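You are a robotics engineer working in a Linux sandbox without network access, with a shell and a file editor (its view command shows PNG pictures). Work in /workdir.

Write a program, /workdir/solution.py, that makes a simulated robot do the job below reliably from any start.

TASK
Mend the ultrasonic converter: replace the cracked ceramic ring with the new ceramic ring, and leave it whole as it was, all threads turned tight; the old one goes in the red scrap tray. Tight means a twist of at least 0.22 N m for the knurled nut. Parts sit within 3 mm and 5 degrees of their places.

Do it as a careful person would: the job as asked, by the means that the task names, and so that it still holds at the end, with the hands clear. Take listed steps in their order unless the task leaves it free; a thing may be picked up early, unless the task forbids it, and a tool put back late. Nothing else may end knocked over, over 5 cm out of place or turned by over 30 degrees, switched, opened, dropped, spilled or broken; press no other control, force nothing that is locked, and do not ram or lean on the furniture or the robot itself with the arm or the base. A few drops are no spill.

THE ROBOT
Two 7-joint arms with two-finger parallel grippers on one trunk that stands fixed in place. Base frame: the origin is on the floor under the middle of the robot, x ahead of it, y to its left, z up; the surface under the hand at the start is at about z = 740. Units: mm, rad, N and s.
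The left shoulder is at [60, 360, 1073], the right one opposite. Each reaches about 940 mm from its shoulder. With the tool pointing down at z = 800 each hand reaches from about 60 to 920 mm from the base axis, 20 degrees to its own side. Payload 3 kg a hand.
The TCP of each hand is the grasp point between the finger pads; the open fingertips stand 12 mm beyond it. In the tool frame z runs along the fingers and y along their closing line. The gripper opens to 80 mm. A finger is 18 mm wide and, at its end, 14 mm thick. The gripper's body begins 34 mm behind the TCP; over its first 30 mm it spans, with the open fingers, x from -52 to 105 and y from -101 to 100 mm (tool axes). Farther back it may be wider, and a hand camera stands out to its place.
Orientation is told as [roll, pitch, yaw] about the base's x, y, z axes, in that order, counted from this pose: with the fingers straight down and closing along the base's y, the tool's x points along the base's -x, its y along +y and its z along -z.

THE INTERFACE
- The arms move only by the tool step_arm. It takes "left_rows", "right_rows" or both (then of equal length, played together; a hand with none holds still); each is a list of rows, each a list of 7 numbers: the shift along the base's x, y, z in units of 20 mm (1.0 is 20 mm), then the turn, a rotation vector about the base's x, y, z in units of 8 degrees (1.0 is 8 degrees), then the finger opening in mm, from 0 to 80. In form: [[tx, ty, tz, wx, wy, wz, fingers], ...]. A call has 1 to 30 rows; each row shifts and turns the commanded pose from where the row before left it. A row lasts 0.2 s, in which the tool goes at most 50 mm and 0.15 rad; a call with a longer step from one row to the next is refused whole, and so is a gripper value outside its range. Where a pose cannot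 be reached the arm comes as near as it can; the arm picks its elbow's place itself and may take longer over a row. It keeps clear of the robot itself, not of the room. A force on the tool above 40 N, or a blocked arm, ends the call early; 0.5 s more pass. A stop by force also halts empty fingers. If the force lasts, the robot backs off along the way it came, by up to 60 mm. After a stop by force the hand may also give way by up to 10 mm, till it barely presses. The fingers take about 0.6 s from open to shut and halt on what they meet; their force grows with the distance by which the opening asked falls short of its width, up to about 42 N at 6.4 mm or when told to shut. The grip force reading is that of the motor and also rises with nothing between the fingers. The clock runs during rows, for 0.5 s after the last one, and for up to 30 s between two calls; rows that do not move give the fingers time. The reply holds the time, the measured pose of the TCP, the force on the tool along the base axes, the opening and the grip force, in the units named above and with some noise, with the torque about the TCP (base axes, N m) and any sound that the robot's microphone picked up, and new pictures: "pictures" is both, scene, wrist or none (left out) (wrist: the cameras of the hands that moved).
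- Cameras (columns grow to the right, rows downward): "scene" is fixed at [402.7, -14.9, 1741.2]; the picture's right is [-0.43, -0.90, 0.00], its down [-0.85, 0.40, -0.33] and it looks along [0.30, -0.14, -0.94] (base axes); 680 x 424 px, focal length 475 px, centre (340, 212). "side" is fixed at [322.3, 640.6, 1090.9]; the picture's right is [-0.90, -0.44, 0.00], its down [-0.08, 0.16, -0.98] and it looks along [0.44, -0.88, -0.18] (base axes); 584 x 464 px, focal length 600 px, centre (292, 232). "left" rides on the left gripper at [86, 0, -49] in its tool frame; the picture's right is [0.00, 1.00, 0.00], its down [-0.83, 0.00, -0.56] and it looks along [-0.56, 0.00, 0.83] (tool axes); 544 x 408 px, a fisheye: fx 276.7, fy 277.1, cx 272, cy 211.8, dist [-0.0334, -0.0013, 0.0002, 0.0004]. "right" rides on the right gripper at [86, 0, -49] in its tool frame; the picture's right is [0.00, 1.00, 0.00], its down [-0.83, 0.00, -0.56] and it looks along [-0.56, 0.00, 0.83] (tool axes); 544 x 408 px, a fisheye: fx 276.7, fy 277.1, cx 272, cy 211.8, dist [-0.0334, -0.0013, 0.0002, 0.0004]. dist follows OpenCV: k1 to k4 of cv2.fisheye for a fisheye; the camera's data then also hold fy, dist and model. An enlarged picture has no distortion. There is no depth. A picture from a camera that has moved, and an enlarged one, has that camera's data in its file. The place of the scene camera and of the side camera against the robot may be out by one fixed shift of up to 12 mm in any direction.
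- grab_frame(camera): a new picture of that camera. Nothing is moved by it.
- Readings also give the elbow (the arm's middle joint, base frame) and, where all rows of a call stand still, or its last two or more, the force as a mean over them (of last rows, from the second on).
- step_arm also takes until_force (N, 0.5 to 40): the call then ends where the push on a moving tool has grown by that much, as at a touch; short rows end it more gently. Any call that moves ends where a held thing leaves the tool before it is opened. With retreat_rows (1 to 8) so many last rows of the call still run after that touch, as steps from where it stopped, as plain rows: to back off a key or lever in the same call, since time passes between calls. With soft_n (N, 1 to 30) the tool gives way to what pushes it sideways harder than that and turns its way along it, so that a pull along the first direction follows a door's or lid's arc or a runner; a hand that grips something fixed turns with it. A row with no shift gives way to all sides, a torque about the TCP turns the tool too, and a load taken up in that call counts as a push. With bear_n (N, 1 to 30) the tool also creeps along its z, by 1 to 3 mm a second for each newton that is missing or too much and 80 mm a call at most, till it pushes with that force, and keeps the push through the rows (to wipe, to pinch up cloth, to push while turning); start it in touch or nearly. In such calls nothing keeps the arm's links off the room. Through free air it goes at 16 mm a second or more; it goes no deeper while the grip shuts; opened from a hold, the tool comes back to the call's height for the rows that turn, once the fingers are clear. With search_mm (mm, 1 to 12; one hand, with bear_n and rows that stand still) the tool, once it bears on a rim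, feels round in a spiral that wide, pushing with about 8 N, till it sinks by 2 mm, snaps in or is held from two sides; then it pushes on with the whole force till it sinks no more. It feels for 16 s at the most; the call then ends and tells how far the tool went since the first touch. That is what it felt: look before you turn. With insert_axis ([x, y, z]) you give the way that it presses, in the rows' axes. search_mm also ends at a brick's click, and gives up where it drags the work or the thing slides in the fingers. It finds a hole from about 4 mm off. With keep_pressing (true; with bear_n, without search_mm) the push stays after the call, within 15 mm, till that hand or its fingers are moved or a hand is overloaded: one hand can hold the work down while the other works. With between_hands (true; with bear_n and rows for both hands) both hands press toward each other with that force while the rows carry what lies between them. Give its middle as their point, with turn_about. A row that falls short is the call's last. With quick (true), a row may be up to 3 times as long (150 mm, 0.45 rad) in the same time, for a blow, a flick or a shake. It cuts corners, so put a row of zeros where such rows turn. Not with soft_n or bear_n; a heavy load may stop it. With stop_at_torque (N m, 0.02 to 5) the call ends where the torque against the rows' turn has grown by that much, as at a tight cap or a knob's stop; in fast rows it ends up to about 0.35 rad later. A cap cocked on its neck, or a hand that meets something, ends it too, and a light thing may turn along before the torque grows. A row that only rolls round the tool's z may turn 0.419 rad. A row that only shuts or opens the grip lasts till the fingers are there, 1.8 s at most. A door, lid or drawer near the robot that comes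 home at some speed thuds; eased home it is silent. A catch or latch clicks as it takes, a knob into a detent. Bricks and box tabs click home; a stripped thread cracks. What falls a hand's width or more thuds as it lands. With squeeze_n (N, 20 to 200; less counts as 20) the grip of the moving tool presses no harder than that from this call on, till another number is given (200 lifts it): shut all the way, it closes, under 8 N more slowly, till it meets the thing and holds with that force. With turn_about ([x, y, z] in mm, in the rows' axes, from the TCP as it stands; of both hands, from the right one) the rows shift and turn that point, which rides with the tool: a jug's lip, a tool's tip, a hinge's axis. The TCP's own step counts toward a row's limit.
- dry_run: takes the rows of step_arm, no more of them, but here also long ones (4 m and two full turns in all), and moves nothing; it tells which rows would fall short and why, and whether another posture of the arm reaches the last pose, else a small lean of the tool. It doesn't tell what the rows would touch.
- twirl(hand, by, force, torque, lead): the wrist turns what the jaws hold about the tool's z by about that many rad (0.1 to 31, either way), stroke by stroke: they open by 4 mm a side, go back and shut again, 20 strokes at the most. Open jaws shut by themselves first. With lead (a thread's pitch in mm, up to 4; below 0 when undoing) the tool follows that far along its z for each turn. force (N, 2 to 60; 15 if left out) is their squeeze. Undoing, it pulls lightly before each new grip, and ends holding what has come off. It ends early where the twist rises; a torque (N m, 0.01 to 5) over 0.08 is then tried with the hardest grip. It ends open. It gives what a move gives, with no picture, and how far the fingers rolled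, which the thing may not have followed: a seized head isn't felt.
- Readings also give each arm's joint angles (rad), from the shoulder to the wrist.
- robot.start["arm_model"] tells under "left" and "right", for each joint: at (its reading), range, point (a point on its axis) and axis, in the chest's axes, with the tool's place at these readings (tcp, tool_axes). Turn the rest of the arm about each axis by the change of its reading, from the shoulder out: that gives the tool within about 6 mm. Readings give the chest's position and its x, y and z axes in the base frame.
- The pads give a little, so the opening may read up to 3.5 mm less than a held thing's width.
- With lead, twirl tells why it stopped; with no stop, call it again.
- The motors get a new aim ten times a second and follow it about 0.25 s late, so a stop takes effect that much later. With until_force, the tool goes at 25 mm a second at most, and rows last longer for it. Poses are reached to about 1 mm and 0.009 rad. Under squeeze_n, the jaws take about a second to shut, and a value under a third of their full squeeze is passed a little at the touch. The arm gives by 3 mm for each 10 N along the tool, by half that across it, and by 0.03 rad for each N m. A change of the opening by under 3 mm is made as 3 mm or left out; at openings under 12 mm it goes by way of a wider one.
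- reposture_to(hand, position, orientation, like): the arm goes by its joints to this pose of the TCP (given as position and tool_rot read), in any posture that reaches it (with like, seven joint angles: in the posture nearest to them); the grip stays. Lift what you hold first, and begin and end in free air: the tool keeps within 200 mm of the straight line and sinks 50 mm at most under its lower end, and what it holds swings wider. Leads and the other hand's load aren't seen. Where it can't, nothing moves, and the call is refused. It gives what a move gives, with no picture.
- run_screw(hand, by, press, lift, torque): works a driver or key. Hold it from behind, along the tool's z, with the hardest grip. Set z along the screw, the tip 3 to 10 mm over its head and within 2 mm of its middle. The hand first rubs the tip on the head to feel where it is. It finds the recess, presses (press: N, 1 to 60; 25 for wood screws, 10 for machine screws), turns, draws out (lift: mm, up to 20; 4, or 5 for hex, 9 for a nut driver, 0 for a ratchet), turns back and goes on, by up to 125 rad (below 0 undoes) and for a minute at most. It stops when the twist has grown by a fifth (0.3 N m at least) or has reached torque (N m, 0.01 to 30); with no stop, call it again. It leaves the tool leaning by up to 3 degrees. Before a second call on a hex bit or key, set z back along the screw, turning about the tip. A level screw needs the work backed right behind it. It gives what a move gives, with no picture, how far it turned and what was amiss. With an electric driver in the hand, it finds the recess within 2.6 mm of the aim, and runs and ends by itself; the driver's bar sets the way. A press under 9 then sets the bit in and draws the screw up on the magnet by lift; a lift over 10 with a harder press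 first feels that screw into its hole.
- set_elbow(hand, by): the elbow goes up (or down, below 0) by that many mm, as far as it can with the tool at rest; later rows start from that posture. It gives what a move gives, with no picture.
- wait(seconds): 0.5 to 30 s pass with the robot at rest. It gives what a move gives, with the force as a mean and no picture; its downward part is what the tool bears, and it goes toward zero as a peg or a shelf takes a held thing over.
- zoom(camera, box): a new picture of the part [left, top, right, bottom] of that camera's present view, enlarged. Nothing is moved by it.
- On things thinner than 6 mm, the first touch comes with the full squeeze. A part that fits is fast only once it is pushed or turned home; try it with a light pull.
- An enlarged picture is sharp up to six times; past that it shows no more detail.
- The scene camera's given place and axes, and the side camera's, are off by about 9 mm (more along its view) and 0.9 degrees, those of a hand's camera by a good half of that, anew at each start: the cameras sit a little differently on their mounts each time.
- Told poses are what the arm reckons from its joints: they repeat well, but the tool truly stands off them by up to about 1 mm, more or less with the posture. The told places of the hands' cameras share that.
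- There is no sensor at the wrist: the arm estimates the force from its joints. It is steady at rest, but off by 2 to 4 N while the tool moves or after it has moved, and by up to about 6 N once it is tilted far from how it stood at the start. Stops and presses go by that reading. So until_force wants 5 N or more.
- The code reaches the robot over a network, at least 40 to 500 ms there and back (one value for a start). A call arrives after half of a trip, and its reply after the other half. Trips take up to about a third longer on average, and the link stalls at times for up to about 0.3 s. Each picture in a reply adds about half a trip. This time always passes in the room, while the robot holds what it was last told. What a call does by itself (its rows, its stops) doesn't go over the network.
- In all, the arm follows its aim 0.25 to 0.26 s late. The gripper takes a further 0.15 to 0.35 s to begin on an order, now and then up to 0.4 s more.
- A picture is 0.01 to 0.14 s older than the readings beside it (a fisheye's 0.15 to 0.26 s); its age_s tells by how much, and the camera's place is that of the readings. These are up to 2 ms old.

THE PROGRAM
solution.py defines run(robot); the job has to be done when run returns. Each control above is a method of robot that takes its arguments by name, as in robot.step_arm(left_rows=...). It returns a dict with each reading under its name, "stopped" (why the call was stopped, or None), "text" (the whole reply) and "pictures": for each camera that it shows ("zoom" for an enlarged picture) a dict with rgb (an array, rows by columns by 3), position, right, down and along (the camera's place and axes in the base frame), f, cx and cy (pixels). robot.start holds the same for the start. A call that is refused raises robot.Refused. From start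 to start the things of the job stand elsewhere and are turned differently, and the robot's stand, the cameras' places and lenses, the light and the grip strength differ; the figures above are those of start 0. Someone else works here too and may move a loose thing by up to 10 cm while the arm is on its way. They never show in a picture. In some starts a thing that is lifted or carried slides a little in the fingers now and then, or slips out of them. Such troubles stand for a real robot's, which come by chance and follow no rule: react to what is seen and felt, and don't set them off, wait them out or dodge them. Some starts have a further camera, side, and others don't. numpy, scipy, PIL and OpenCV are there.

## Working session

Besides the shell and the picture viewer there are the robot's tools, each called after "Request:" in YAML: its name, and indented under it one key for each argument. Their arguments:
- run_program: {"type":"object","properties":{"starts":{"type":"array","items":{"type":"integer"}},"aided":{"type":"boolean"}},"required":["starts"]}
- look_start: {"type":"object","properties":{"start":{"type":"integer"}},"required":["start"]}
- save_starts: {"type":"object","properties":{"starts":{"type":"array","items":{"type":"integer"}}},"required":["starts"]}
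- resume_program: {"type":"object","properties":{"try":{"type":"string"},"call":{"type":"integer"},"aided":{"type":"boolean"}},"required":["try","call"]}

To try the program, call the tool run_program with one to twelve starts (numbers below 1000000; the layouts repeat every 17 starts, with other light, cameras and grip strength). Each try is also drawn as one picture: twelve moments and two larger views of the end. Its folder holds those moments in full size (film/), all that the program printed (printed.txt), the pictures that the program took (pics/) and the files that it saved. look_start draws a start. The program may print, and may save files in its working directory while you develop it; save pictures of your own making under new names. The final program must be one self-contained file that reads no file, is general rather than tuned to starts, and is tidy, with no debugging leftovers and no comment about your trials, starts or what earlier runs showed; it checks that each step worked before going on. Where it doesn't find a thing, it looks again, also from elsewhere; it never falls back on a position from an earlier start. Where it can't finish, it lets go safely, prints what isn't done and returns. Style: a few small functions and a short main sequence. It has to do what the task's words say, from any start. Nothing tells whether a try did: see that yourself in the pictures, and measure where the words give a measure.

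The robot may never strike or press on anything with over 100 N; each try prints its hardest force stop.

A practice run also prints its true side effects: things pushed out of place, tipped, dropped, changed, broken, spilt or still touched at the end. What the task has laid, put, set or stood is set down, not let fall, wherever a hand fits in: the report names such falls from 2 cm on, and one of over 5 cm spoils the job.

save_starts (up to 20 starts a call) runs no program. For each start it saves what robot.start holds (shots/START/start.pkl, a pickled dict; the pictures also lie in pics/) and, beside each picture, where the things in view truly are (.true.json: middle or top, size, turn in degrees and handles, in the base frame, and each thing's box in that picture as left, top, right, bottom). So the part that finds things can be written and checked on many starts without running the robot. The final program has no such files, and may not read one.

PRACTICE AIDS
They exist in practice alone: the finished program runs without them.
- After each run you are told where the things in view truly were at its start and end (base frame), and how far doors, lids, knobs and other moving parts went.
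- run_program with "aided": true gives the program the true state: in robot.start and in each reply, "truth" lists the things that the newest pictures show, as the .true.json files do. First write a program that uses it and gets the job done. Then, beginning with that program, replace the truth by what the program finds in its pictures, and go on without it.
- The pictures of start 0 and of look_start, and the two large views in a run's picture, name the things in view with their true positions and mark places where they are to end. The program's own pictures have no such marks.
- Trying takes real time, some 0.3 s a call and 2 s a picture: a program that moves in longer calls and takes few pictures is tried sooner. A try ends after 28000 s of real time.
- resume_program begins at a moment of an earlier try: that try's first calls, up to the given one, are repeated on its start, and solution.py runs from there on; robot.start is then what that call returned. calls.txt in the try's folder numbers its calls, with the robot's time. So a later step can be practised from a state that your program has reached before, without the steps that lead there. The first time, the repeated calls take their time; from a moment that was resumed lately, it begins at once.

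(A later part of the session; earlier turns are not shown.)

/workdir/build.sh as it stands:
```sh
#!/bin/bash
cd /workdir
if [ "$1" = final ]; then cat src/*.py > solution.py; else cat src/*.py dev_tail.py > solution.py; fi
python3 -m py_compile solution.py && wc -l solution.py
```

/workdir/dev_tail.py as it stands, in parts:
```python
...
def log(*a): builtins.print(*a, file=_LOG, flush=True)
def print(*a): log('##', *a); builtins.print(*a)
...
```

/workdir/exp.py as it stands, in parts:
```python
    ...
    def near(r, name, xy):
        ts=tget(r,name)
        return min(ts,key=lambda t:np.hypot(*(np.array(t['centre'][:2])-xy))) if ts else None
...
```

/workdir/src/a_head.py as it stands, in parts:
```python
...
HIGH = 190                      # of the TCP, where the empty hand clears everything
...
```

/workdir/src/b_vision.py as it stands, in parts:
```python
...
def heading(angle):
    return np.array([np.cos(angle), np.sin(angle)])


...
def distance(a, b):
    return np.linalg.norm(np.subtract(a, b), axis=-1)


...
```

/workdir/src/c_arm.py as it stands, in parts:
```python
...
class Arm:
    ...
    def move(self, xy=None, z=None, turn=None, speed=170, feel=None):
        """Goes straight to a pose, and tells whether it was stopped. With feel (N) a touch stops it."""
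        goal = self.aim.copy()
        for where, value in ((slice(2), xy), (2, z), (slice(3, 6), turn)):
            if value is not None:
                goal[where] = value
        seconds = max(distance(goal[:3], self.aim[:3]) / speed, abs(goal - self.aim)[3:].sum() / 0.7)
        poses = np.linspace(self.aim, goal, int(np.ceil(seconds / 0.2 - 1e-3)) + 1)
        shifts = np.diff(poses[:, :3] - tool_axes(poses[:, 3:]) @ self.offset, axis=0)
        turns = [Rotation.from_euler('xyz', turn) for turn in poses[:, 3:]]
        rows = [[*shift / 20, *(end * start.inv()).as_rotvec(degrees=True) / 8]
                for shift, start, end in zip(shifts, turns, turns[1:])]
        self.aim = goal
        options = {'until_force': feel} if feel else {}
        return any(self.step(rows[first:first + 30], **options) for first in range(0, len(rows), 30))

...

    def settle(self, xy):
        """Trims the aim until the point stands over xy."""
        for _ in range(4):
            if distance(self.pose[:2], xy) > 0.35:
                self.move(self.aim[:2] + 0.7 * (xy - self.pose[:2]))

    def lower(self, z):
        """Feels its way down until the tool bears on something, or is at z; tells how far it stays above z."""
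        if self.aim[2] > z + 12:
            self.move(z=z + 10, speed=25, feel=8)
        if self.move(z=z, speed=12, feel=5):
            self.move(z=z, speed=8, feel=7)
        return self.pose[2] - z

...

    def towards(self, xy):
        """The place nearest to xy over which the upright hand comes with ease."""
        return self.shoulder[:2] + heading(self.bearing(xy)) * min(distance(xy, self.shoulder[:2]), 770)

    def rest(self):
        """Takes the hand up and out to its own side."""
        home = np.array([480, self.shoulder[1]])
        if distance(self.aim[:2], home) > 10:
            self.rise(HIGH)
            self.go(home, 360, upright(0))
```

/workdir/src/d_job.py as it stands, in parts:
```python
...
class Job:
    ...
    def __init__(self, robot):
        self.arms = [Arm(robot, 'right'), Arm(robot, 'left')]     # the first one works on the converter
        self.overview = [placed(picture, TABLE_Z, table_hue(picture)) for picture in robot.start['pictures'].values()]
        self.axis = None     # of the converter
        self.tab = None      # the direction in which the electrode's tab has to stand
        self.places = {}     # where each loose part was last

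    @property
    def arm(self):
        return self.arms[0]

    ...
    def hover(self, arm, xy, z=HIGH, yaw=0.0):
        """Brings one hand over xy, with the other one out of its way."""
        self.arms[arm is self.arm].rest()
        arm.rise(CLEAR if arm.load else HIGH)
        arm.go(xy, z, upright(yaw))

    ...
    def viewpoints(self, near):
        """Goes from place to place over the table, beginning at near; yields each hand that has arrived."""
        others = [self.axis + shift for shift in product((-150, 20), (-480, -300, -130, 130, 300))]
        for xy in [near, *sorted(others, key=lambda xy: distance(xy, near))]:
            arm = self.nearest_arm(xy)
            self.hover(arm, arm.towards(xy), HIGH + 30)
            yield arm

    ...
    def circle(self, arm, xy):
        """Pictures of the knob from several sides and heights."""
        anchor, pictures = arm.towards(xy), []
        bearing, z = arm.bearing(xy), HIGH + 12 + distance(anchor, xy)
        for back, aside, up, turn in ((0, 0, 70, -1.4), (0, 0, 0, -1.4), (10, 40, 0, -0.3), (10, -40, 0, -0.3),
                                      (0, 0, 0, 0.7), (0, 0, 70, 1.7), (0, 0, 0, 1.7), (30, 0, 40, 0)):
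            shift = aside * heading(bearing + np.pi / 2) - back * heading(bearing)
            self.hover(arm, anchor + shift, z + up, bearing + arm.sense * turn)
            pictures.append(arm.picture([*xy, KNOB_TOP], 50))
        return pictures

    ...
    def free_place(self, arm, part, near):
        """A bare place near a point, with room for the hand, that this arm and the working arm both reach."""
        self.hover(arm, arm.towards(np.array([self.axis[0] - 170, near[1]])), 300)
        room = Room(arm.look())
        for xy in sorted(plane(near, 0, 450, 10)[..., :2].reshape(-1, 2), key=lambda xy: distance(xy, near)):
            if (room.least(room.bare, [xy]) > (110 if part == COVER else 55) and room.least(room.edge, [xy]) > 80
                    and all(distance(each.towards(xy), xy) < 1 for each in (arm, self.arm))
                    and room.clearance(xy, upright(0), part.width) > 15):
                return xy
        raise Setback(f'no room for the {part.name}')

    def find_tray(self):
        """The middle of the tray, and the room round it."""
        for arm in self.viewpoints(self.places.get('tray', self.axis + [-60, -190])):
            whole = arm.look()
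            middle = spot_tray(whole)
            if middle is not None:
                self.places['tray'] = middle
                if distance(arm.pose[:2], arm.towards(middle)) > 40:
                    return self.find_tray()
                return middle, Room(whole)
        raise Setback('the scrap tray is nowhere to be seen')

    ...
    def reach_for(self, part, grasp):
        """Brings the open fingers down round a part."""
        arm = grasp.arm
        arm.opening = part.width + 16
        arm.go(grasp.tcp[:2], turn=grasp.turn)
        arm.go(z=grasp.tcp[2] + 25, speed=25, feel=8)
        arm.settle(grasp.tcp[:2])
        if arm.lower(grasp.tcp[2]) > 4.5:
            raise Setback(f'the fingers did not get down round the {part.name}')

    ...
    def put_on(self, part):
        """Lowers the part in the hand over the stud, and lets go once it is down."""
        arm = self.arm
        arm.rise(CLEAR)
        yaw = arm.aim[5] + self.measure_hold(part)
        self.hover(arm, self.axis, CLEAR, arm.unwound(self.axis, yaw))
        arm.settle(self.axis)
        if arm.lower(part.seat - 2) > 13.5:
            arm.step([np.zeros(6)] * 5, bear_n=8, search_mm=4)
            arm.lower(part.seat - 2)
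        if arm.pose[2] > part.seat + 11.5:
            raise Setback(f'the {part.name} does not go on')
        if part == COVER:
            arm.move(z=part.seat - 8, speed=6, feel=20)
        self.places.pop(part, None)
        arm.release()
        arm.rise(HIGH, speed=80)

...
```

```bash
cd /workdir && awk '/> take_off upper ring/{f=1} /> locate upper ring/{f=0} f' runs/022_start0/log.txt | grep -v "true " | cut -c1-200; awk '/> take_off lower ring/{f=1} /> locate lower ring/{f=0} f' runs/022_start0/log.txt | grep -v "true " | cut -c1-200; grep -B3 "fell short" runs/022_start0/log.txt | cut -c1-200; cat runs/020_start13/log.txt | cut -c1-330
```

```text
>> take_off upper ring [769.0, -61.1, 98.0]
>>> loosen
       154 t=397 r step_ 12x->62  p=[766.5, -61.2, 189.8] r=[0.2, 0.1, 89.9] F=[0.0, 0.8, -1.5] w=61.6/0.0   
       155 t=400 r step_ 14x->62 {'until_force': 8} p=[766.4, -61.0, 122.2] r=[0.2, 0.1, 89.7] F=[-0.9, 0.3, 0.7] w=61.6/0.1   
       156 t=402 r step_ 5x->62 {'until_force': 5} p=[766.8, -60.9, 112.2] r=[0.2, 0.1, 89.7] F=[0.6, 1.1, 0.8] w=61.6/0.1   
       157 t=408 r step_ 1x->0  p=[767.5, -60.8, 113.1] r=[0.2, 0.1, 89.7] F=[3.7, 0.2, 2.1] w=39.8/42.0   
       158 t=409 r step_ 1x->62  p=[766.2, -60.6, 112.3] r=[0.2, 0.1, 89.7] F=[0.1, 0.2, 0.4] w=61.8/0.0   
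       159 t=410 r step_ 4x->62  p=[766.2, -60.9, 159.0] r=[0.2, 0.1, 89.7] F=[0.5, -1.0, -0.7] w=61.8/0.0   
>>> reach_for upper ring Grasp(right [769.2, -61.1, 98.0] [769.2, -61.1, 112.5] [0.0, 0.0, 0.0])
       160 t=413 r step_ 12x->54  p=[768.8, -60.9, 159.3] r=[0.5, 0.0, 0.1] F=[0.0, -0.3, -0.5] w=53.8/0.0   
       161 t=415 r step_ 5x->54 {'until_force': 8} p=[769.0, -60.8, 136.6] r=[0.4, 0.0, 0.3] F=[-0.6, -0.7, -0.4] w=53.8/0.0   
       162 t=416 r step_ 1x->54  p=[769.1, -60.8, 136.9] r=[0.5, 0.0, 0.3] F=[-0.6, -0.8, -0.4] w=53.8/0.1   
       163 t=416 r step_ 1x->54  p=[769.1, -60.8, 136.9] r=[0.5, 0.0, 0.3] F=[-0.5, -0.8, -0.5] w=53.8/0.1   
       164 t=417 r step_ 1x->54  p=[769.6, -62.3, 136.6] r=[0.5, 0.0, 0.3] F=[-0.8, 0.7, -0.2] w=53.8/0.1   
       165 t=418 r step_ 1x->54  p=[769.1, -60.8, 136.9] r=[0.5, 0.0, 0.3] F=[0.4, -0.2, 0.3] w=53.8/0.0   
       166 t=419 r step_ 3x->54 {'until_force': 8} p=[769.0, -60.9, 122.0] r=[0.5, 0.0, 0.3] F=[-0.7, -0.4, 0.7] w=53.8/0.0   
       167 t=421 r step_ 5x->54 {'until_force': 5} p=[769.4, -60.7, 112.0] r=[0.5, 0.0, 0.3] F=[-0.7, -0.5, 1.0] w=53.8/0.1   
       168 t=423 r step_ 1x->0  p=[769.3, -60.7, 111.9] r=[0.5, 0.0, 0.3] F=[-1.1, -0.6, 0.9] w=36.9/42.5   
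       169 t=425 r step_ 7x->0  p=[769.2, -60.6, 127.0] r=[0.5, 0.0, 0.3] F=[0.3, 1.3, -1.4] w=36.9/42.3   
       170 t=426 r step_ 3x->0  p=[768.8, -60.9, 147.9] r=[0.5, 0.0, 0.3] F=[-0.7, -0.5, -0.8] w=36.9/41.9   
>>> check_below upper ring
       171 t=427 r step_ 1x->0 {'pictures': 'wrist'} p=[768.7, -60.9, 147.8] r=[0.5, 0.0, 0.3] F=[-0.7, -0.5, -0.7] w=36.9/42.0   
       172 zoom
==== fit_foot ((2, (19, 7.5))) [769.2, -61.1] -> (0.57, [768.3, -61.1, 95.0]) 0.1s
       173 t=429 r step_ 6x->0 {'until_force': 8} p=[768.7, -60.8, 119.0] r=[0.4, 0.0, 0.3] F=[1.1, -0.1, 1.2] w=36.9/41.6   
       174 t=431 r step_ 5x->0 {'until_force': 5} p=[769.0, -60.4, 112.0] r=[0.5, 0.0, 0.3] F=[-1.1, 0.5, 3.5] w=36.9/41.9   
       175 t=432 r step_ 1x->48  p=[768.9, -60.4, 111.9] r=[0.5, 0.0, 0.3] F=[0.0, 1.0, 0.2] w=47.9/0.1   
       176 t=434 r step_ 5x->48  p=[769.0, -60.4, 159.4] r=[0.5, 0.0, 0.3] F=[-0.5, -0.2, -0.1] w=47.9/0.2   
>>>> loosen
       177 t=437 r step_ 12x->62  p=[766.5, -60.9, 159.5] r=[0.2, 0.1, 89.9] F=[1.3, -0.4, 0.8] w=61.9/0.0   
       178 t=439 r step_ 8x->62 {'until_force': 8} p=[766.5, -61.0, 122.2] r=[0.2, 0.1, 89.9] F=[2.4, 0.3, 0.1] w=61.9/0.1   
       179 t=440 r step_ 5x->62 {'until_force': 5} p=[766.6, -60.8, 112.6] r=[0.2, 0.1, 89.9] F=[-0.3, 0.8, 0.0] w=61.9/0.0   
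       180 t=446 r step_ 1x->0  p=[767.2, -60.7, 113.2] r=[0.3, 0.1, 89.9] F=[1.1, 0.5, 0.2] w=39.9/42.0   
       181 t=447 r step_ 1x->62  p=[766.6, -60.8, 112.4] r=[0.3, 0.1, 89.9] F=[0.0, -0.9, 0.1] w=61.9/0.1   
       182 t=449 r step_ 4x->62  p=[766.2, -60.6, 160.1] r=[0.2, 0.0, 89.9] F=[-0.6, 0.0, 0.0] w=61.9/0.0   
## Setback: the electrode came up with the upper ring
       183 t=450 r step_ 2x->62  p=[766.9, -61.1, 189.7] r=[0.3, 0.0, 89.8] F=[-0.6, 0.2, -0.3] w=61.9/0.1   
> put_aside upper ring
>> on_stud upper ring
       184 t=453 r step_ 12x->62  p=[769.1, -60.5, 190.0] r=[0.3, -0.2, 0.2] F=[-0.4, -0.9, 0.2] w=61.9/0.1   
       185 t=453 r step_ 1x->62 {'pictures': 'wrist'} p=[768.9, -60.7, 190.1] r=[0.3, -0.2, 0.1] F=[-1.9, -1.5, -0.2] w=61.9/0.1   
       186 zoom
=== fit_foot ((8, (19, 7.5))) [769.2, -61.1] -> (0.65, [768.1, -61.2, 98.0]) 0.5s
== on_stud -> (., [768.1, -61.2, 98.0]) 
>> free_place right upper ring [769.2, -61.1]
       187 t=456 r step_ 6x->62  p=[598.8, -60.9, 299.9] r=[0.3, -0.3, 0.1] F=[0.9, -0.6, 1.1] w=61.9/0.1   
       188 t=457 r step_ 1x->62 {'pictures': 'wrist'} p=[599.1, -60.8, 299.5] r=[0.3, -0.2, 0.1] F=[1.2, -0.1, 0.2] w=61.9/0.1   
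== free_place -> [829.2, -351.1] 
       189 t=459 r step_ 6x->62  p=[769.6, -61.4, 189.8] r=[0.3, -0.1, 0.1] F=[0.6, -0.7, 0.6] w=61.9/0.1   
>> take_off upper ring [768.1, -61.2, 98.0]
>>> loosen
       190 t=462 r step_ 12x->62  p=[766.9, -61.2, 190.4] r=[0.1, 0.0, 90.0] F=[0.6, -0.1, 0.9] w=61.9/0.1   
       191 t=465 r step_ 14x->62 {'until_force': 8} p=[766.5, -61.0, 123.1] r=[0.2, 0.0, 89.8] F=[0.5, -1.3, 1.7] w=61.9/0.1   
       192 t=467 r step_ 5x->62 {'until_force': 5} p=[766.7, -61.1, 112.7] r=[0.2, 0.0, 89.8] F=[0.2, -1.2, 0.8] w=61.9/0.1   
       193 t=473 r step_ 1x->0  p=[767.3, -61.2, 113.7] r=[0.3, 0.0, 89.7] F=[3.7, -0.7, 0.7] w=39.9/42.1   
       194 t=474 r step_ 1x->62  p=[766.5, -60.7, 112.6] r=[0.3, 0.0, 89.7] F=[0.0, -0.1, -0.8] w=61.9/0.1   
       195 t=475 r step_ 4x->62  p=[766.6, -60.7, 159.7] r=[0.3, -0.1, 89.7] F=[1.4, -0.9, 0.3] w=61.9/0.2   
>>> reach_for upper ring Grasp(right [769.2, -61.1, 98.0] [769.2, -61.1, 112.5] [0.0, 0.0, 0.0])
       196 t=478 r step_ 12x->54  p=[768.8, -60.8, 159.4] r=[0.3, -0.1, 0.3] F=[-0.7, 0.0, -0.5] w=53.9/0.1   
       197 t=480 r step_ 5x->54 {'until_force': 8} p=[768.9, -60.5, 137.6] r=[0.3, 0.0, 0.2] F=[0.0, -0.3, -0.6] w=53.9/0.0   
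       198 t=480 r step_ 1x->54  p=[769.4, -61.9, 137.7] r=[0.3, 0.0, 0.2] F=[0.4, -0.7, 0.9] w=53.9/0.0   
       199 t=481 r step_ 1x->54  p=[768.8, -60.5, 137.7] r=[0.3, 0.0, 0.2] F=[0.5, -0.2, 0.8] w=53.9/0.0   
       200 t=482 r step_ 1x->54  p=[770.0, -60.9, 137.4] r=[0.3, 0.0, 0.2] F=[-1.6, -1.2, -0.3] w=53.9/0.1   
       201 t=483 r step_ 1x->54  p=[769.3, -61.8, 137.7] r=[0.3, -0.1, 0.2] F=[-0.5, 0.3, 0.1] w=53.9/0.1   
       202 t=484 r step_ 3x->54 {'until_force': 8} p=[768.8, -61.1, 123.0] r=[0.3, 0.0, 0.2] F=[1.0, -0.2, -1.2] w=53.9/0.1   
       203 t=486 r step_ 5x->54 {'until_force': 5} p=[768.7, -61.3, 112.5] r=[0.3, 0.0, 0.2] F=[0.2, 0.0, -0.7] w=53.9/0.0   
       204 t=487 r step_ 1x->0  p=[768.6, -61.3, 112.5] r=[0.3, 0.0, 0.2] F=[0.2, 0.1, -0.8] w=36.9/41.5   
       205 t=489 r step_ 7x->0  p=[768.9, -61.0, 127.1] r=[0.3, -0.1, 0.2] F=[-0.7, 0.0, -1.9] w=36.9/42.3   
       206 t=490 r step_ 3x->0  p=[768.9, -61.1, 149.0] r=[0.3, 0.0, 0.2] F=[0.6, -1.1, -0.7] w=36.9/42.1   
>>> check_below upper ring
       207 t=491 r step_ 1x->0 {'pictures': 'wrist'} p=[768.9, -61.1, 149.1] r=[0.3, 0.0, 0.2] F=[0.5, -1.1, -0.5] w=36.9/41.8   
       208 zoom
==== fit_foot ((2, (19, 7.5))) [769.2, -61.1] -> (0.63, [768.9, -61.3, 97.0]) 0.1s
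       209 t=492 r step_ 3x->0  p=[768.9, -61.2, 166.9] r=[0.3, -0.1, 0.2] F=[0.5, -0.3, -0.2] w=36.9/41.6   
>> set_down right [829.2, -351.1]
       210 t=495 r step_ 9x->0  p=[828.3, -351.0, 166.5] r=[0.4, 0.0, 0.3] F=[0.5, 0.4, -0.6] w=36.9/42.0   
       211 t=501 r step_ 30x->0 {'until_force': 8} p=[828.2, -351.3, 19.6] r=[0.3, -0.1, 0.2] F=[-0.5, -1.3, 0.4] w=36.9/41.9   
       212 t=503 r step_ 5x->0 {'until_force': 5} p=[828.6, -351.2, 14.8] r=[0.3, -0.1, 0.2] F=[-0.6, 0.7, 0.5] w=36.9/42.3 stopped in row 5 (right hand): the force on the tool changed by as much as w
       213 t=504 r step_ 3x->0 {'until_force': 7} p=[829.1, -351.2, 14.8] r=[0.2, -0.2, 0.2] F=[-3.0, -1.1, 7.8] w=36.9/42.1   
       214 t=506 r step_ 1x->48  p=[829.1, -351.2, 14.8] r=[0.3, -0.1, 0.2] F=[-1.3, -0.4, 0.7] w=47.9/0.1   
       215 t=508 r step_ 6x->48  p=[828.2, -351.3, 189.5] r=[0.3, -0.1, 0.2] F=[0.9, 0.6, -0.2] w=47.9/0.0   
>> take_off lower ring [768.9, -61.1, 88.0]
>>> reach_for lower ring Grasp(right [769.2, -61.1, 88.0] [769.2, -61.1, 102.5] [0.0, 0.0, 0.0])
       254 t=566 r step_ 13x->54 {'until_force': 8} p=[768.4, -61.0, 126.8] r=[0.1, -0.1, 0.2] F=[0.0, 0.3, 1.0] w=54.0/0.1   
       255 t=567 r step_ 1x->54  p=[769.4, -61.3, 127.1] r=[0.1, -0.1, 0.2] F=[-1.0, 0.5, 0.7] w=54.0/0.1   
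       256 t=568 r step_ 3x->54 {'until_force': 8} p=[769.3, -61.7, 112.7] r=[0.1, -0.1, 0.2] F=[-1.2, 0.0, 0.2] w=54.0/0.0   
       257 t=570 r step_ 5x->54 {'until_force': 5} p=[769.8, -61.5, 105.0] r=[0.1, -0.1, 0.2] F=[-0.3, 0.5, -0.6] w=54.0/0.1 stopped in row 5 (right hand): the force on the tool changed by as much as 
       258 t=572 r step_ 2x->54 {'until_force': 7} p=[769.6, -61.2, 105.0] r=[0.1, -0.1, 0.2] F=[-2.0, -1.6, 0.3] w=54.0/0.1 stopped in row 2 (right hand): the force on the tool changed by as much as 
       259 t=573 r step_ 1x->0  p=[769.6, -61.2, 105.1] r=[0.0, -0.1, 0.2] F=[-1.9, -1.4, -0.1] w=36.7/42.1   
       260 t=575 r step_ 7x->0  p=[768.8, -61.6, 119.6] r=[0.1, -0.1, 0.2] F=[0.4, 0.4, -0.3] w=36.7/42.2   
       261 t=577 r step_ 5x->0  p=[769.2, -61.5, 151.9] r=[0.1, -0.1, 0.2] F=[0.3, -1.3, -1.0] w=36.7/42.2   
       262 t=578 r step_ 3x->0  p=[769.8, -61.0, 168.4] r=[0.1, -0.1, 0.1] F=[-0.1, -0.5, -0.5] w=36.7/41.9   
       263 t=580 r step_ 6x->0  p=[705.3, -251.5, 169.0] r=[0.1, -0.1, 0.2] F=[-0.3, 1.3, -0.7] w=36.7/42.5   
       264 t=581 r step_ 1x->0 {'pictures': 'wrist'} p=[705.4, -251.6, 168.9] r=[0.1, -0.1, 0.1] F=[-0.5, 2.1, -0.8] w=36.7/42.3   
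== spot_tray -> [706.8, -250.7] 0.0s
== spot_tray -> [706.8, -250.7] 0.0s
== plan_grasp (right) lower ring -> Grasp(right [705.9, -251.4, 4.0] [705.9, -251.4, 18.5] [0.0, 0.0, 0.0]) 0.0s
>> set_down right [705.9, -251.4]
       265 t=587 r step_ 29x->0 {'until_force': 8} p=[705.9, -251.3, 26.8] r=[0.1, -0.1, 0.1] F=[0.2, -0.4, 0.1] w=36.7/42.3   
       266 t=589 r step_ 5x->0 {'until_force': 5} p=[705.8, -251.5, 21.2] r=[0.1, -0.1, 0.1] F=[-1.5, -0.5, -0.3] w=36.7/41.6 stopped in row 5 (right hand): the force on the tool changed by as much as
       267 t=590 r step_ 3x->0 {'until_force': 7} p=[705.9, -251.3, 21.2] r=[0.1, -0.1, 0.1] F=[-1.0, 0.7, 1.5] w=36.7/41.9 stopped in row 3 (right hand): the force on the tool changed by as much as w
       268 t=592 r step_ 1x->48  p=[705.9, -251.3, 21.2] r=[0.1, -0.1, 0.1] F=[-0.5, 0.5, 1.3] w=47.7/0.0   
       269 t=593 r step_ 5x->48  p=[705.2, -251.1, 190.1] r=[0.1, -0.1, 0.1] F=[-0.1, 0.1, -0.4] w=47.7/0.1   
       374 t=783 r step_ 1x->48 {'pictures': 'wrist'} p=[785.4, -538.3, 218.4] r=[-0.1, 0.1, -0.2] F=[-0.7, -1.0, -0.1] w=47.7/0.0   
==== spot_parts lower ring -> ([705.0, -247.6], [829.0, -351.6]) 0.2s
       375 t=785 r step_ 5x->48  p=[614.9, -537.6, 217.4] r=[-0.1, 0.0, -0.3] F=[0.0, 1.4, 1.3] w=47.7/0.1   
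## Setback: the right hand fell short
at [767.5, -60.4, 853.3] [0.2, 0.9, 0.1] 59.5 [('coppe', [767.0, -60.0, 845.0], -180.0), ('ceram', [770.0, -60.0, 842.0], -90.0), ('crack', [770.0, -60.0, 832.0], -90.0)]
squeezed [767.2, -60.7, 853.6] [1.0, 1.1, 0.8] 40.3 [('coppe', [768.0, -60.0, 845.0], 180.0), ('ceram', [769.0, -60.0, 843.0], -90.0), ('crack', [770.0, -60.0, 832.0], -90.0)]
open [767.2, -60.7, 853.6] [-0.2, 0.7, 0.1] 60.2 [('coppe', [768.0, -60.0, 845.0], 180.0), ('ceram', [769.0, -60.0, 842.0], -90.0), ('crack', [770.0, -60.0, 832.0], -90.0)]
grip [770.5, -60.5, 853.0] [-0.1, 1.0, -0.7] 37.0 [('coppe', [768.0, -60.0, 845.0], 180.0), ('ceram', [769.0, -60.0, 842.0], -90.0), ('crack', [770.0, -60.0, 832.0], -90.0)]
lift 6 [770.5, -60.4, 858.9] [-0.4, 0.2, -2.2] 37.0 [('coppe', [768.0, -60.0, 845.0], 180.0), ('ceram', [769.0, -60.0, 848.0], -90.0), ('crack', [770.0, -60.0, 832.0], -90.0)]
lift 12 [770.3, -60.4, 865.2] [0.7, 1.4, -1.3] 37.0 [('coppe', [768.0, -60.0, 845.0], 180.0), ('ceram', [769.0, -60.0, 854.0], -90.0), ('crack', [770.0, -60.0, 832.0], -90.0)]
tab [745.7, -60.0, 853.2] [0.1, 1.8, 0.0] 11.3 [('coppe', [768.0, -60.0, 845.0], 179.0), ('crack', [770.0, -60.0, 832.0], -90.0)]
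lift 6 [745.5, -60.2, 858.6] [0.4, 1.1, -0.7] 11.3 [('coppe', [768.0, -60.0, 850.0], 179.0), ('crack', [770.0, -60.0, 832.0], -90.0)]
lift 12 [745.6, -60.2, 864.8] [-0.5, 1.8, -1.2] 11.3 [('coppe', [768.0, -60.0, 856.0], 179.0), ('crack', [770.0, -60.0, 832.0], -90.0)]
lift 18 [745.7, -60.2, 871.1] [-0.4, 2.1, -0.4] 11.3 [('coppe', [768.0, -60.0, 863.0], 179.0), ('crack', [770.0, -60.0, 832.0], -90.0)]
```

```bash
cd /workdir && awk '$1>=270 && $1<=376' runs/022_start0/log.txt | grep "step_" | grep -v pictures | cut -c1-130 | head -70
```

```text
       270 t=594 r step_ 1x->48  p=[705.4, -251.8, 220.1] r=[0.1, 0.0, -0.3] F=[0.3, -0.5, 0.8] w=47.7/0.1   
       272 t=597 r step_ 4x->48  p=[788.8, -191.5, 219.6] r=[0.0, 0.2, -0.3] F=[-0.1, 0.5, 0.5] w=47.7/0.2   
       274 t=600 r step_ 5x->48  p=[619.6, -191.1, 219.4] r=[0.0, 0.1, -0.4] F=[0.9, -0.2, 0.8] w=47.7/0.1   
       276 t=604 r step_ 8x->48  p=[787.5, -360.9, 220.3] r=[0.2, 0.1, -0.3] F=[0.1, -0.3, 0.6] w=47.7/0.1   
       278 t=607 r step_ 5x->48  p=[618.1, -361.0, 219.8] r=[-0.4, -0.1, -0.3] F=[0.2, -0.3, 0.5] w=47.7/0.1   
       280 t=610 r step_ 8x->48  p=[788.2, -541.1, 219.7] r=[-0.3, 0.2, -0.2] F=[-1.9, 0.3, -1.2] w=47.7/0.1   
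       282 t=614 r step_ 5x->48  p=[618.9, -540.9, 219.6] r=[-0.4, 0.1, -0.3] F=[0.2, -0.1, 0.7] w=47.7/0.1   
       284 t=618 r step_ 8x->48  p=[478.5, -359.1, 359.1] r=[-0.5, 0.0, -0.3] F=[0.1, 0.2, -0.4] w=47.7/0.1   
       285 t=621 l step_ 13x->80  p=[775.2, 75.1, 219.3] r=[0.4, 0.2, -0.1] F=[0.6, 0.9, -0.3] w=80.0/0.0   
       287 t=625 l step_ 13x->80  p=[480.3, 361.3, 359.9] r=[0.1, 0.0, 0.0] F=[0.2, 0.2, -1.7] w=80.0/0.1   
       288 t=628 r step_ 14x->48  p=[618.1, 69.1, 219.6] r=[-0.5, 0.1, -0.3] F=[-0.4, -0.7, 0.7] w=47.7/0.0   
       290 t=633 r step_ 14x->48  p=[478.7, -359.7, 359.2] r=[-0.2, 0.0, -0.2] F=[0.0, -0.5, 0.5] w=47.7/0.0   
       291 t=636 l step_ 11x->80  p=[789.5, 241.2, 220.2] r=[0.3, 0.1, 0.0] F=[0.4, 1.1, -1.3] w=80.0/0.0   
       293 t=640 l step_ 5x->80  p=[619.4, 239.3, 219.6] r=[0.3, 0.1, -0.1] F=[0.0, 2.1, -1.3] w=80.0/0.0   
       295 t=644 l step_ 7x->80  p=[479.7, 361.6, 359.6] r=[0.1, 0.0, 0.0] F=[0.6, 0.2, -0.6] w=80.0/0.0   
       296 t=647 r step_ 9x->48  p=[704.3, -250.4, 219.4] r=[-0.5, 0.2, -0.3] F=[1.4, 1.0, 0.8] w=47.7/0.1   
       298 t=650 r step_ 6x->48  p=[767.6, -60.3, 189.0] r=[-0.4, 0.2, -0.3] F=[-1.2, 1.6, 1.3] w=47.7/0.1   
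       301 t=653 r step_ 6x->48  p=[704.0, -250.3, 219.5] r=[0.0, 0.0, -0.2] F=[-0.1, 1.4, 1.2] w=47.7/0.1   
       303 t=655 r step_ 4x->48  p=[788.7, -190.2, 219.8] r=[-0.2, 0.2, -0.2] F=[-0.6, 0.2, 0.3] w=47.7/0.0   
       305 t=658 r step_ 5x->48  p=[617.7, -190.7, 219.3] r=[-0.1, 0.0, -0.3] F=[0.9, 0.2, 0.0] w=47.7/0.0   
       307 t=661 r step_ 8x->48  p=[787.9, -360.2, 219.8] r=[0.0, 0.3, -0.2] F=[1.1, 0.9, 0.5] w=47.7/0.0   
       309 t=664 r step_ 5x->48  p=[617.8, -360.5, 218.5] r=[-0.1, 0.0, -0.3] F=[0.7, -0.7, 0.8] w=47.7/0.0   
       311 t=667 r step_ 8x->48  p=[787.5, -540.1, 218.5] r=[0.0, 0.2, -0.3] F=[-0.6, -0.2, 0.7] w=47.7/0.0   
       313 t=670 r step_ 5x->48  p=[618.7, -539.5, 219.1] r=[-0.1, 0.1, -0.2] F=[-0.9, 0.3, 1.3] w=47.7/0.1   
       315 t=674 r step_ 8x->48  p=[477.6, -358.7, 359.3] r=[-0.2, 0.0, -0.3] F=[0.0, 0.3, 0.2] w=47.7/0.1   
       316 t=678 l step_ 13x->80  p=[774.4, 75.2, 219.3] r=[0.3, 0.2, -0.1] F=[0.5, 0.8, -1.0] w=80.0/0.0   
       318 t=682 l step_ 13x->80  p=[479.8, 361.2, 359.5] r=[0.1, 0.0, 0.0] F=[0.9, 0.2, -1.7] w=80.0/0.0   
       319 t=685 r step_ 14x->48  p=[616.9, 70.5, 218.6] r=[-0.3, 0.2, -0.3] F=[-0.5, -0.5, -0.6] w=47.7/0.0   
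       321 t=690 r step_ 14x->48  p=[477.9, -358.9, 359.3] r=[0.0, 0.1, -0.2] F=[-0.9, 0.6, -0.3] w=47.7/0.0   
       322 t=692 l step_ 11x->80  p=[789.0, 240.5, 220.2] r=[0.4, 0.2, 0.0] F=[-0.6, 0.4, -1.2] w=80.0/0.1   
       324 t=695 l step_ 5x->80  p=[618.4, 240.6, 220.3] r=[0.2, -0.1, 0.0] F=[0.3, 0.1, -0.9] w=80.0/0.1   
       326 t=698 l step_ 7x->80  p=[479.3, 361.8, 359.9] r=[0.1, 0.0, 0.0] F=[0.4, 1.0, -1.5] w=80.0/0.0   
       327 t=700 r step_ 9x->48  p=[705.3, -248.7, 218.8] r=[-0.2, 0.3, -0.3] F=[0.5, -0.2, 0.3] w=47.7/0.1   
       329 t=703 r step_ 6x->48  p=[767.5, -59.7, 189.1] r=[-0.3, 0.2, -0.3] F=[-0.3, -0.1, 0.8] w=47.7/0.0   
       332 t=708 r step_ 6x->48  p=[704.3, -248.2, 219.1] r=[-0.1, 0.1, -0.2] F=[-0.1, 0.1, -0.7] w=47.7/0.0   
       334 t=711 r step_ 4x->48  p=[787.5, -190.0, 219.5] r=[-0.2, 0.2, -0.3] F=[-0.4, 0.1, 1.0] w=47.7/0.1   
       336 t=714 r step_ 5x->48  p=[617.3, -189.8, 219.0] r=[-0.1, 0.0, -0.3] F=[0.5, -0.9, 0.2] w=47.7/0.1   
       338 t=717 r step_ 8x->48  p=[786.9, -359.1, 219.0] r=[0.0, 0.2, -0.2] F=[-1.1, -0.2, 1.0] w=47.7/0.0   
       340 t=720 r step_ 5x->48  p=[617.3, -359.7, 218.5] r=[-0.1, -0.1, -0.3] F=[1.0, 1.4, 1.0] w=47.7/0.1   
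       342 t=723 r step_ 8x->48  p=[787.0, -539.7, 218.7] r=[0.0, 0.2, -0.2] F=[-0.9, -0.2, 0.5] w=47.7/0.1   
       344 t=726 r step_ 5x->48  p=[617.4, -538.1, 218.4] r=[-0.1, 0.1, -0.3] F=[-0.3, -0.5, 1.6] w=47.7/0.0   
       346 t=730 r step_ 8x->48  p=[476.6, -357.2, 357.9] r=[-0.2, 0.1, -0.3] F=[1.0, 0.3, 0.5] w=47.7/0.2   
       347 t=733 l step_ 13x->80  p=[775.1, 75.3, 219.6] r=[0.4, 0.2, -0.1] F=[0.6, 1.8, -2.5] w=80.0/0.2   
       349 t=738 l step_ 13x->80  p=[480.2, 361.1, 360.2] r=[0.3, 0.1, 0.0] F=[0.1, 0.6, -0.6] w=80.0/0.1   
       350 t=742 r step_ 14x->48  p=[617.1, 70.3, 218.8] r=[-0.3, 0.2, -0.3] F=[-0.8, 0.0, -1.6] w=47.7/0.0   
       352 t=746 r step_ 14x->48  p=[477.3, -357.7, 358.6] r=[0.1, 0.1, -0.2] F=[-0.3, -0.2, 0.0] w=47.7/0.1   
       353 t=750 l step_ 11x->80  p=[788.9, 241.3, 221.2] r=[0.3, 0.1, 0.0] F=[-0.1, 1.2, 0.2] w=80.0/0.1   
       355 t=754 l step_ 5x->80  p=[619.4, 239.8, 220.0] r=[0.3, 0.1, 0.0] F=[0.4, 1.0, -0.1] w=80.0/0.1   
       357 t=758 l step_ 7x->80  p=[479.4, 361.8, 360.3] r=[0.2, 0.0, -0.1] F=[0.7, 0.8, -0.5] w=80.0/0.1   
       358 t=760 r step_ 9x->48  p=[704.0, -247.4, 218.5] r=[-0.2, 0.2, -0.2] F=[-1.9, -0.5, 0.3] w=47.7/0.1   
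       360 t=763 r step_ 6x->48  p=[766.4, -58.8, 187.8] r=[-0.3, 0.2, -0.3] F=[-0.6, -0.8, -0.3] w=47.7/0.0   
       363 t=766 r step_ 6x->48  p=[703.2, -247.8, 218.3] r=[0.0, 0.1, -0.2] F=[0.3, 1.3, 1.4] w=47.7/0.1   
       365 t=769 r step_ 4x->48  p=[786.7, -188.7, 218.7] r=[-0.2, 0.2, -0.2] F=[0.0, -0.6, -1.3] w=47.7/0.1   
       367 t=772 r step_ 5x->48  p=[617.1, -187.7, 218.0] r=[-0.1, 0.1, -0.2] F=[-0.4, 0.7, 0.5] w=47.7/0.0   
       369 t=776 r step_ 8x->48  p=[786.0, -357.5, 218.2] r=[0.0, 0.3, -0.2] F=[-0.4, 0.9, -0.9] w=47.7/0.0   
       371 t=779 r step_ 5x->48  p=[616.1, -358.0, 218.1] r=[-0.1, -0.1, -0.3] F=[0.0, -0.4, -0.9] w=47.7/0.0   
       373 t=782 r step_ 8x->48  p=[785.6, -538.5, 219.0] r=[0.0, 0.2, -0.2] F=[-0.2, 0.6, -0.1] w=47.7/0.0   
       375 t=785 r step_ 5x->48  p=[614.9, -537.6, 217.4] r=[-0.1, 0.0, -0.3] F=[0.0, 1.4, 1.3] w=47.7/0.1   
       376 t=787 r step_ 9x->48  p=[708.0, -251.9, 221.4] r=[-0.4, 0.3, 0.1] F=[-0.5, -1.2, -1.8] w=47.7/0.1   
```

```bash
cd /workdir && python3 - <<'E'
p='src/c_arm.py'; s=open(p).read()
s=s.replace('''        seconds = max(distance(goal[:3], self.aim[:3]) / speed, abs(goal - self.aim)[3:].sum() / 0.7)
        poses = np.linspace(self.aim, goal, int(np.ceil(seconds / 0.2 - 1e-3)) + 1)
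''','''        origin = (self.aim + self.pose) / 2     # half of each error is made good, so that errors don't add up
        seconds = max(distance(goal[:3], origin[:3]) / speed, abs(goal - origin)[3:].sum() / 0.7)
        poses = np.linspace(origin, goal, int(seconds / 0.2) + 2)
''')
a=s.index('    def settle'); b=s.index('    def lower')
s=s[:a]+s[b:]
a=s.index('    def towards'); b=s.index('    def rest')
s=s[:a]+'''    def towards(self, xy, z=HIGH):
        """The place nearest to xy over which the upright hand comes with ease at height z."""
        radius = 88 + np.sqrt(688 ** 2 - (z + self.table_z + 207 - self.shoulder[2]) ** 2)
        return self.shoulder[:2] + heading(self.bearing(xy)) * min(distance(xy, self.shoulder[:2]), radius)

'''+s[b:]
open(p,'w').write(s)
p='src/d_job.py'; s=open(p).read()
s=s.replace("        arm.settle(grasp.tcp[:2])\n","").replace("        arm.settle(self.axis)\n","")
s=s.replace('''        anchor, pictures = arm.towards(xy), []
        bearing, z = arm.bearing(xy), HIGH + 12 + distance(anchor, xy)
''','''        bearing, z, pictures = arm.bearing(xy), HIGH + 12 + 0.6 * distance(arm.towards(xy), xy), []
''')
s=s.replace("self.hover(arm, anchor + shift, z + up,","self.hover(arm, arm.towards(xy, z + up) + shift, z + up,")
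s=s.replace("arm.towards(np.array([self.axis[0] - 170, near[1]])), 300)","arm.towards(np.array([self.axis[0] - 170, near[1]]), 300), 300)")
s=s.replace("        self.places = {}     # where each loose part was last\n","        self.tray = None     # where the scrap tray was last\n        self.places = {}     # and each loose part\n")
s=s.replace("self.viewpoints(self.places.get('tray', self.axis + [-60, -190]))","self.viewpoints(self.axis + [-60, -190] if self.tray is None else self.tray)")
s=s.replace("self.places['tray'] = middle","self.tray = middle")
open(p,'w').write(s)
E
cat > summ.py <<'E'
import sys,re,glob
for d in sys.argv[1:]:
    L=open(d+'/log.txt').read().split('\n')
    print('==',d,len(L))
    for i,l in enumerate(L):
        if l.startswith('##') or 'Traceback' in l or 'Error' in l or 'search_mm' in l:
            top=[x for x in L[:i] if x.startswith('> ')]
            n=[x.split()[0] for x in L[:i] if re.match(r'\s+\d+ ',x)]
            print('  line',i,'call',n[-1] if n else '',top[-1][:30] if top else '','|',l[:170].strip())
E
./build.sh
```

```text
938 solution.py
```

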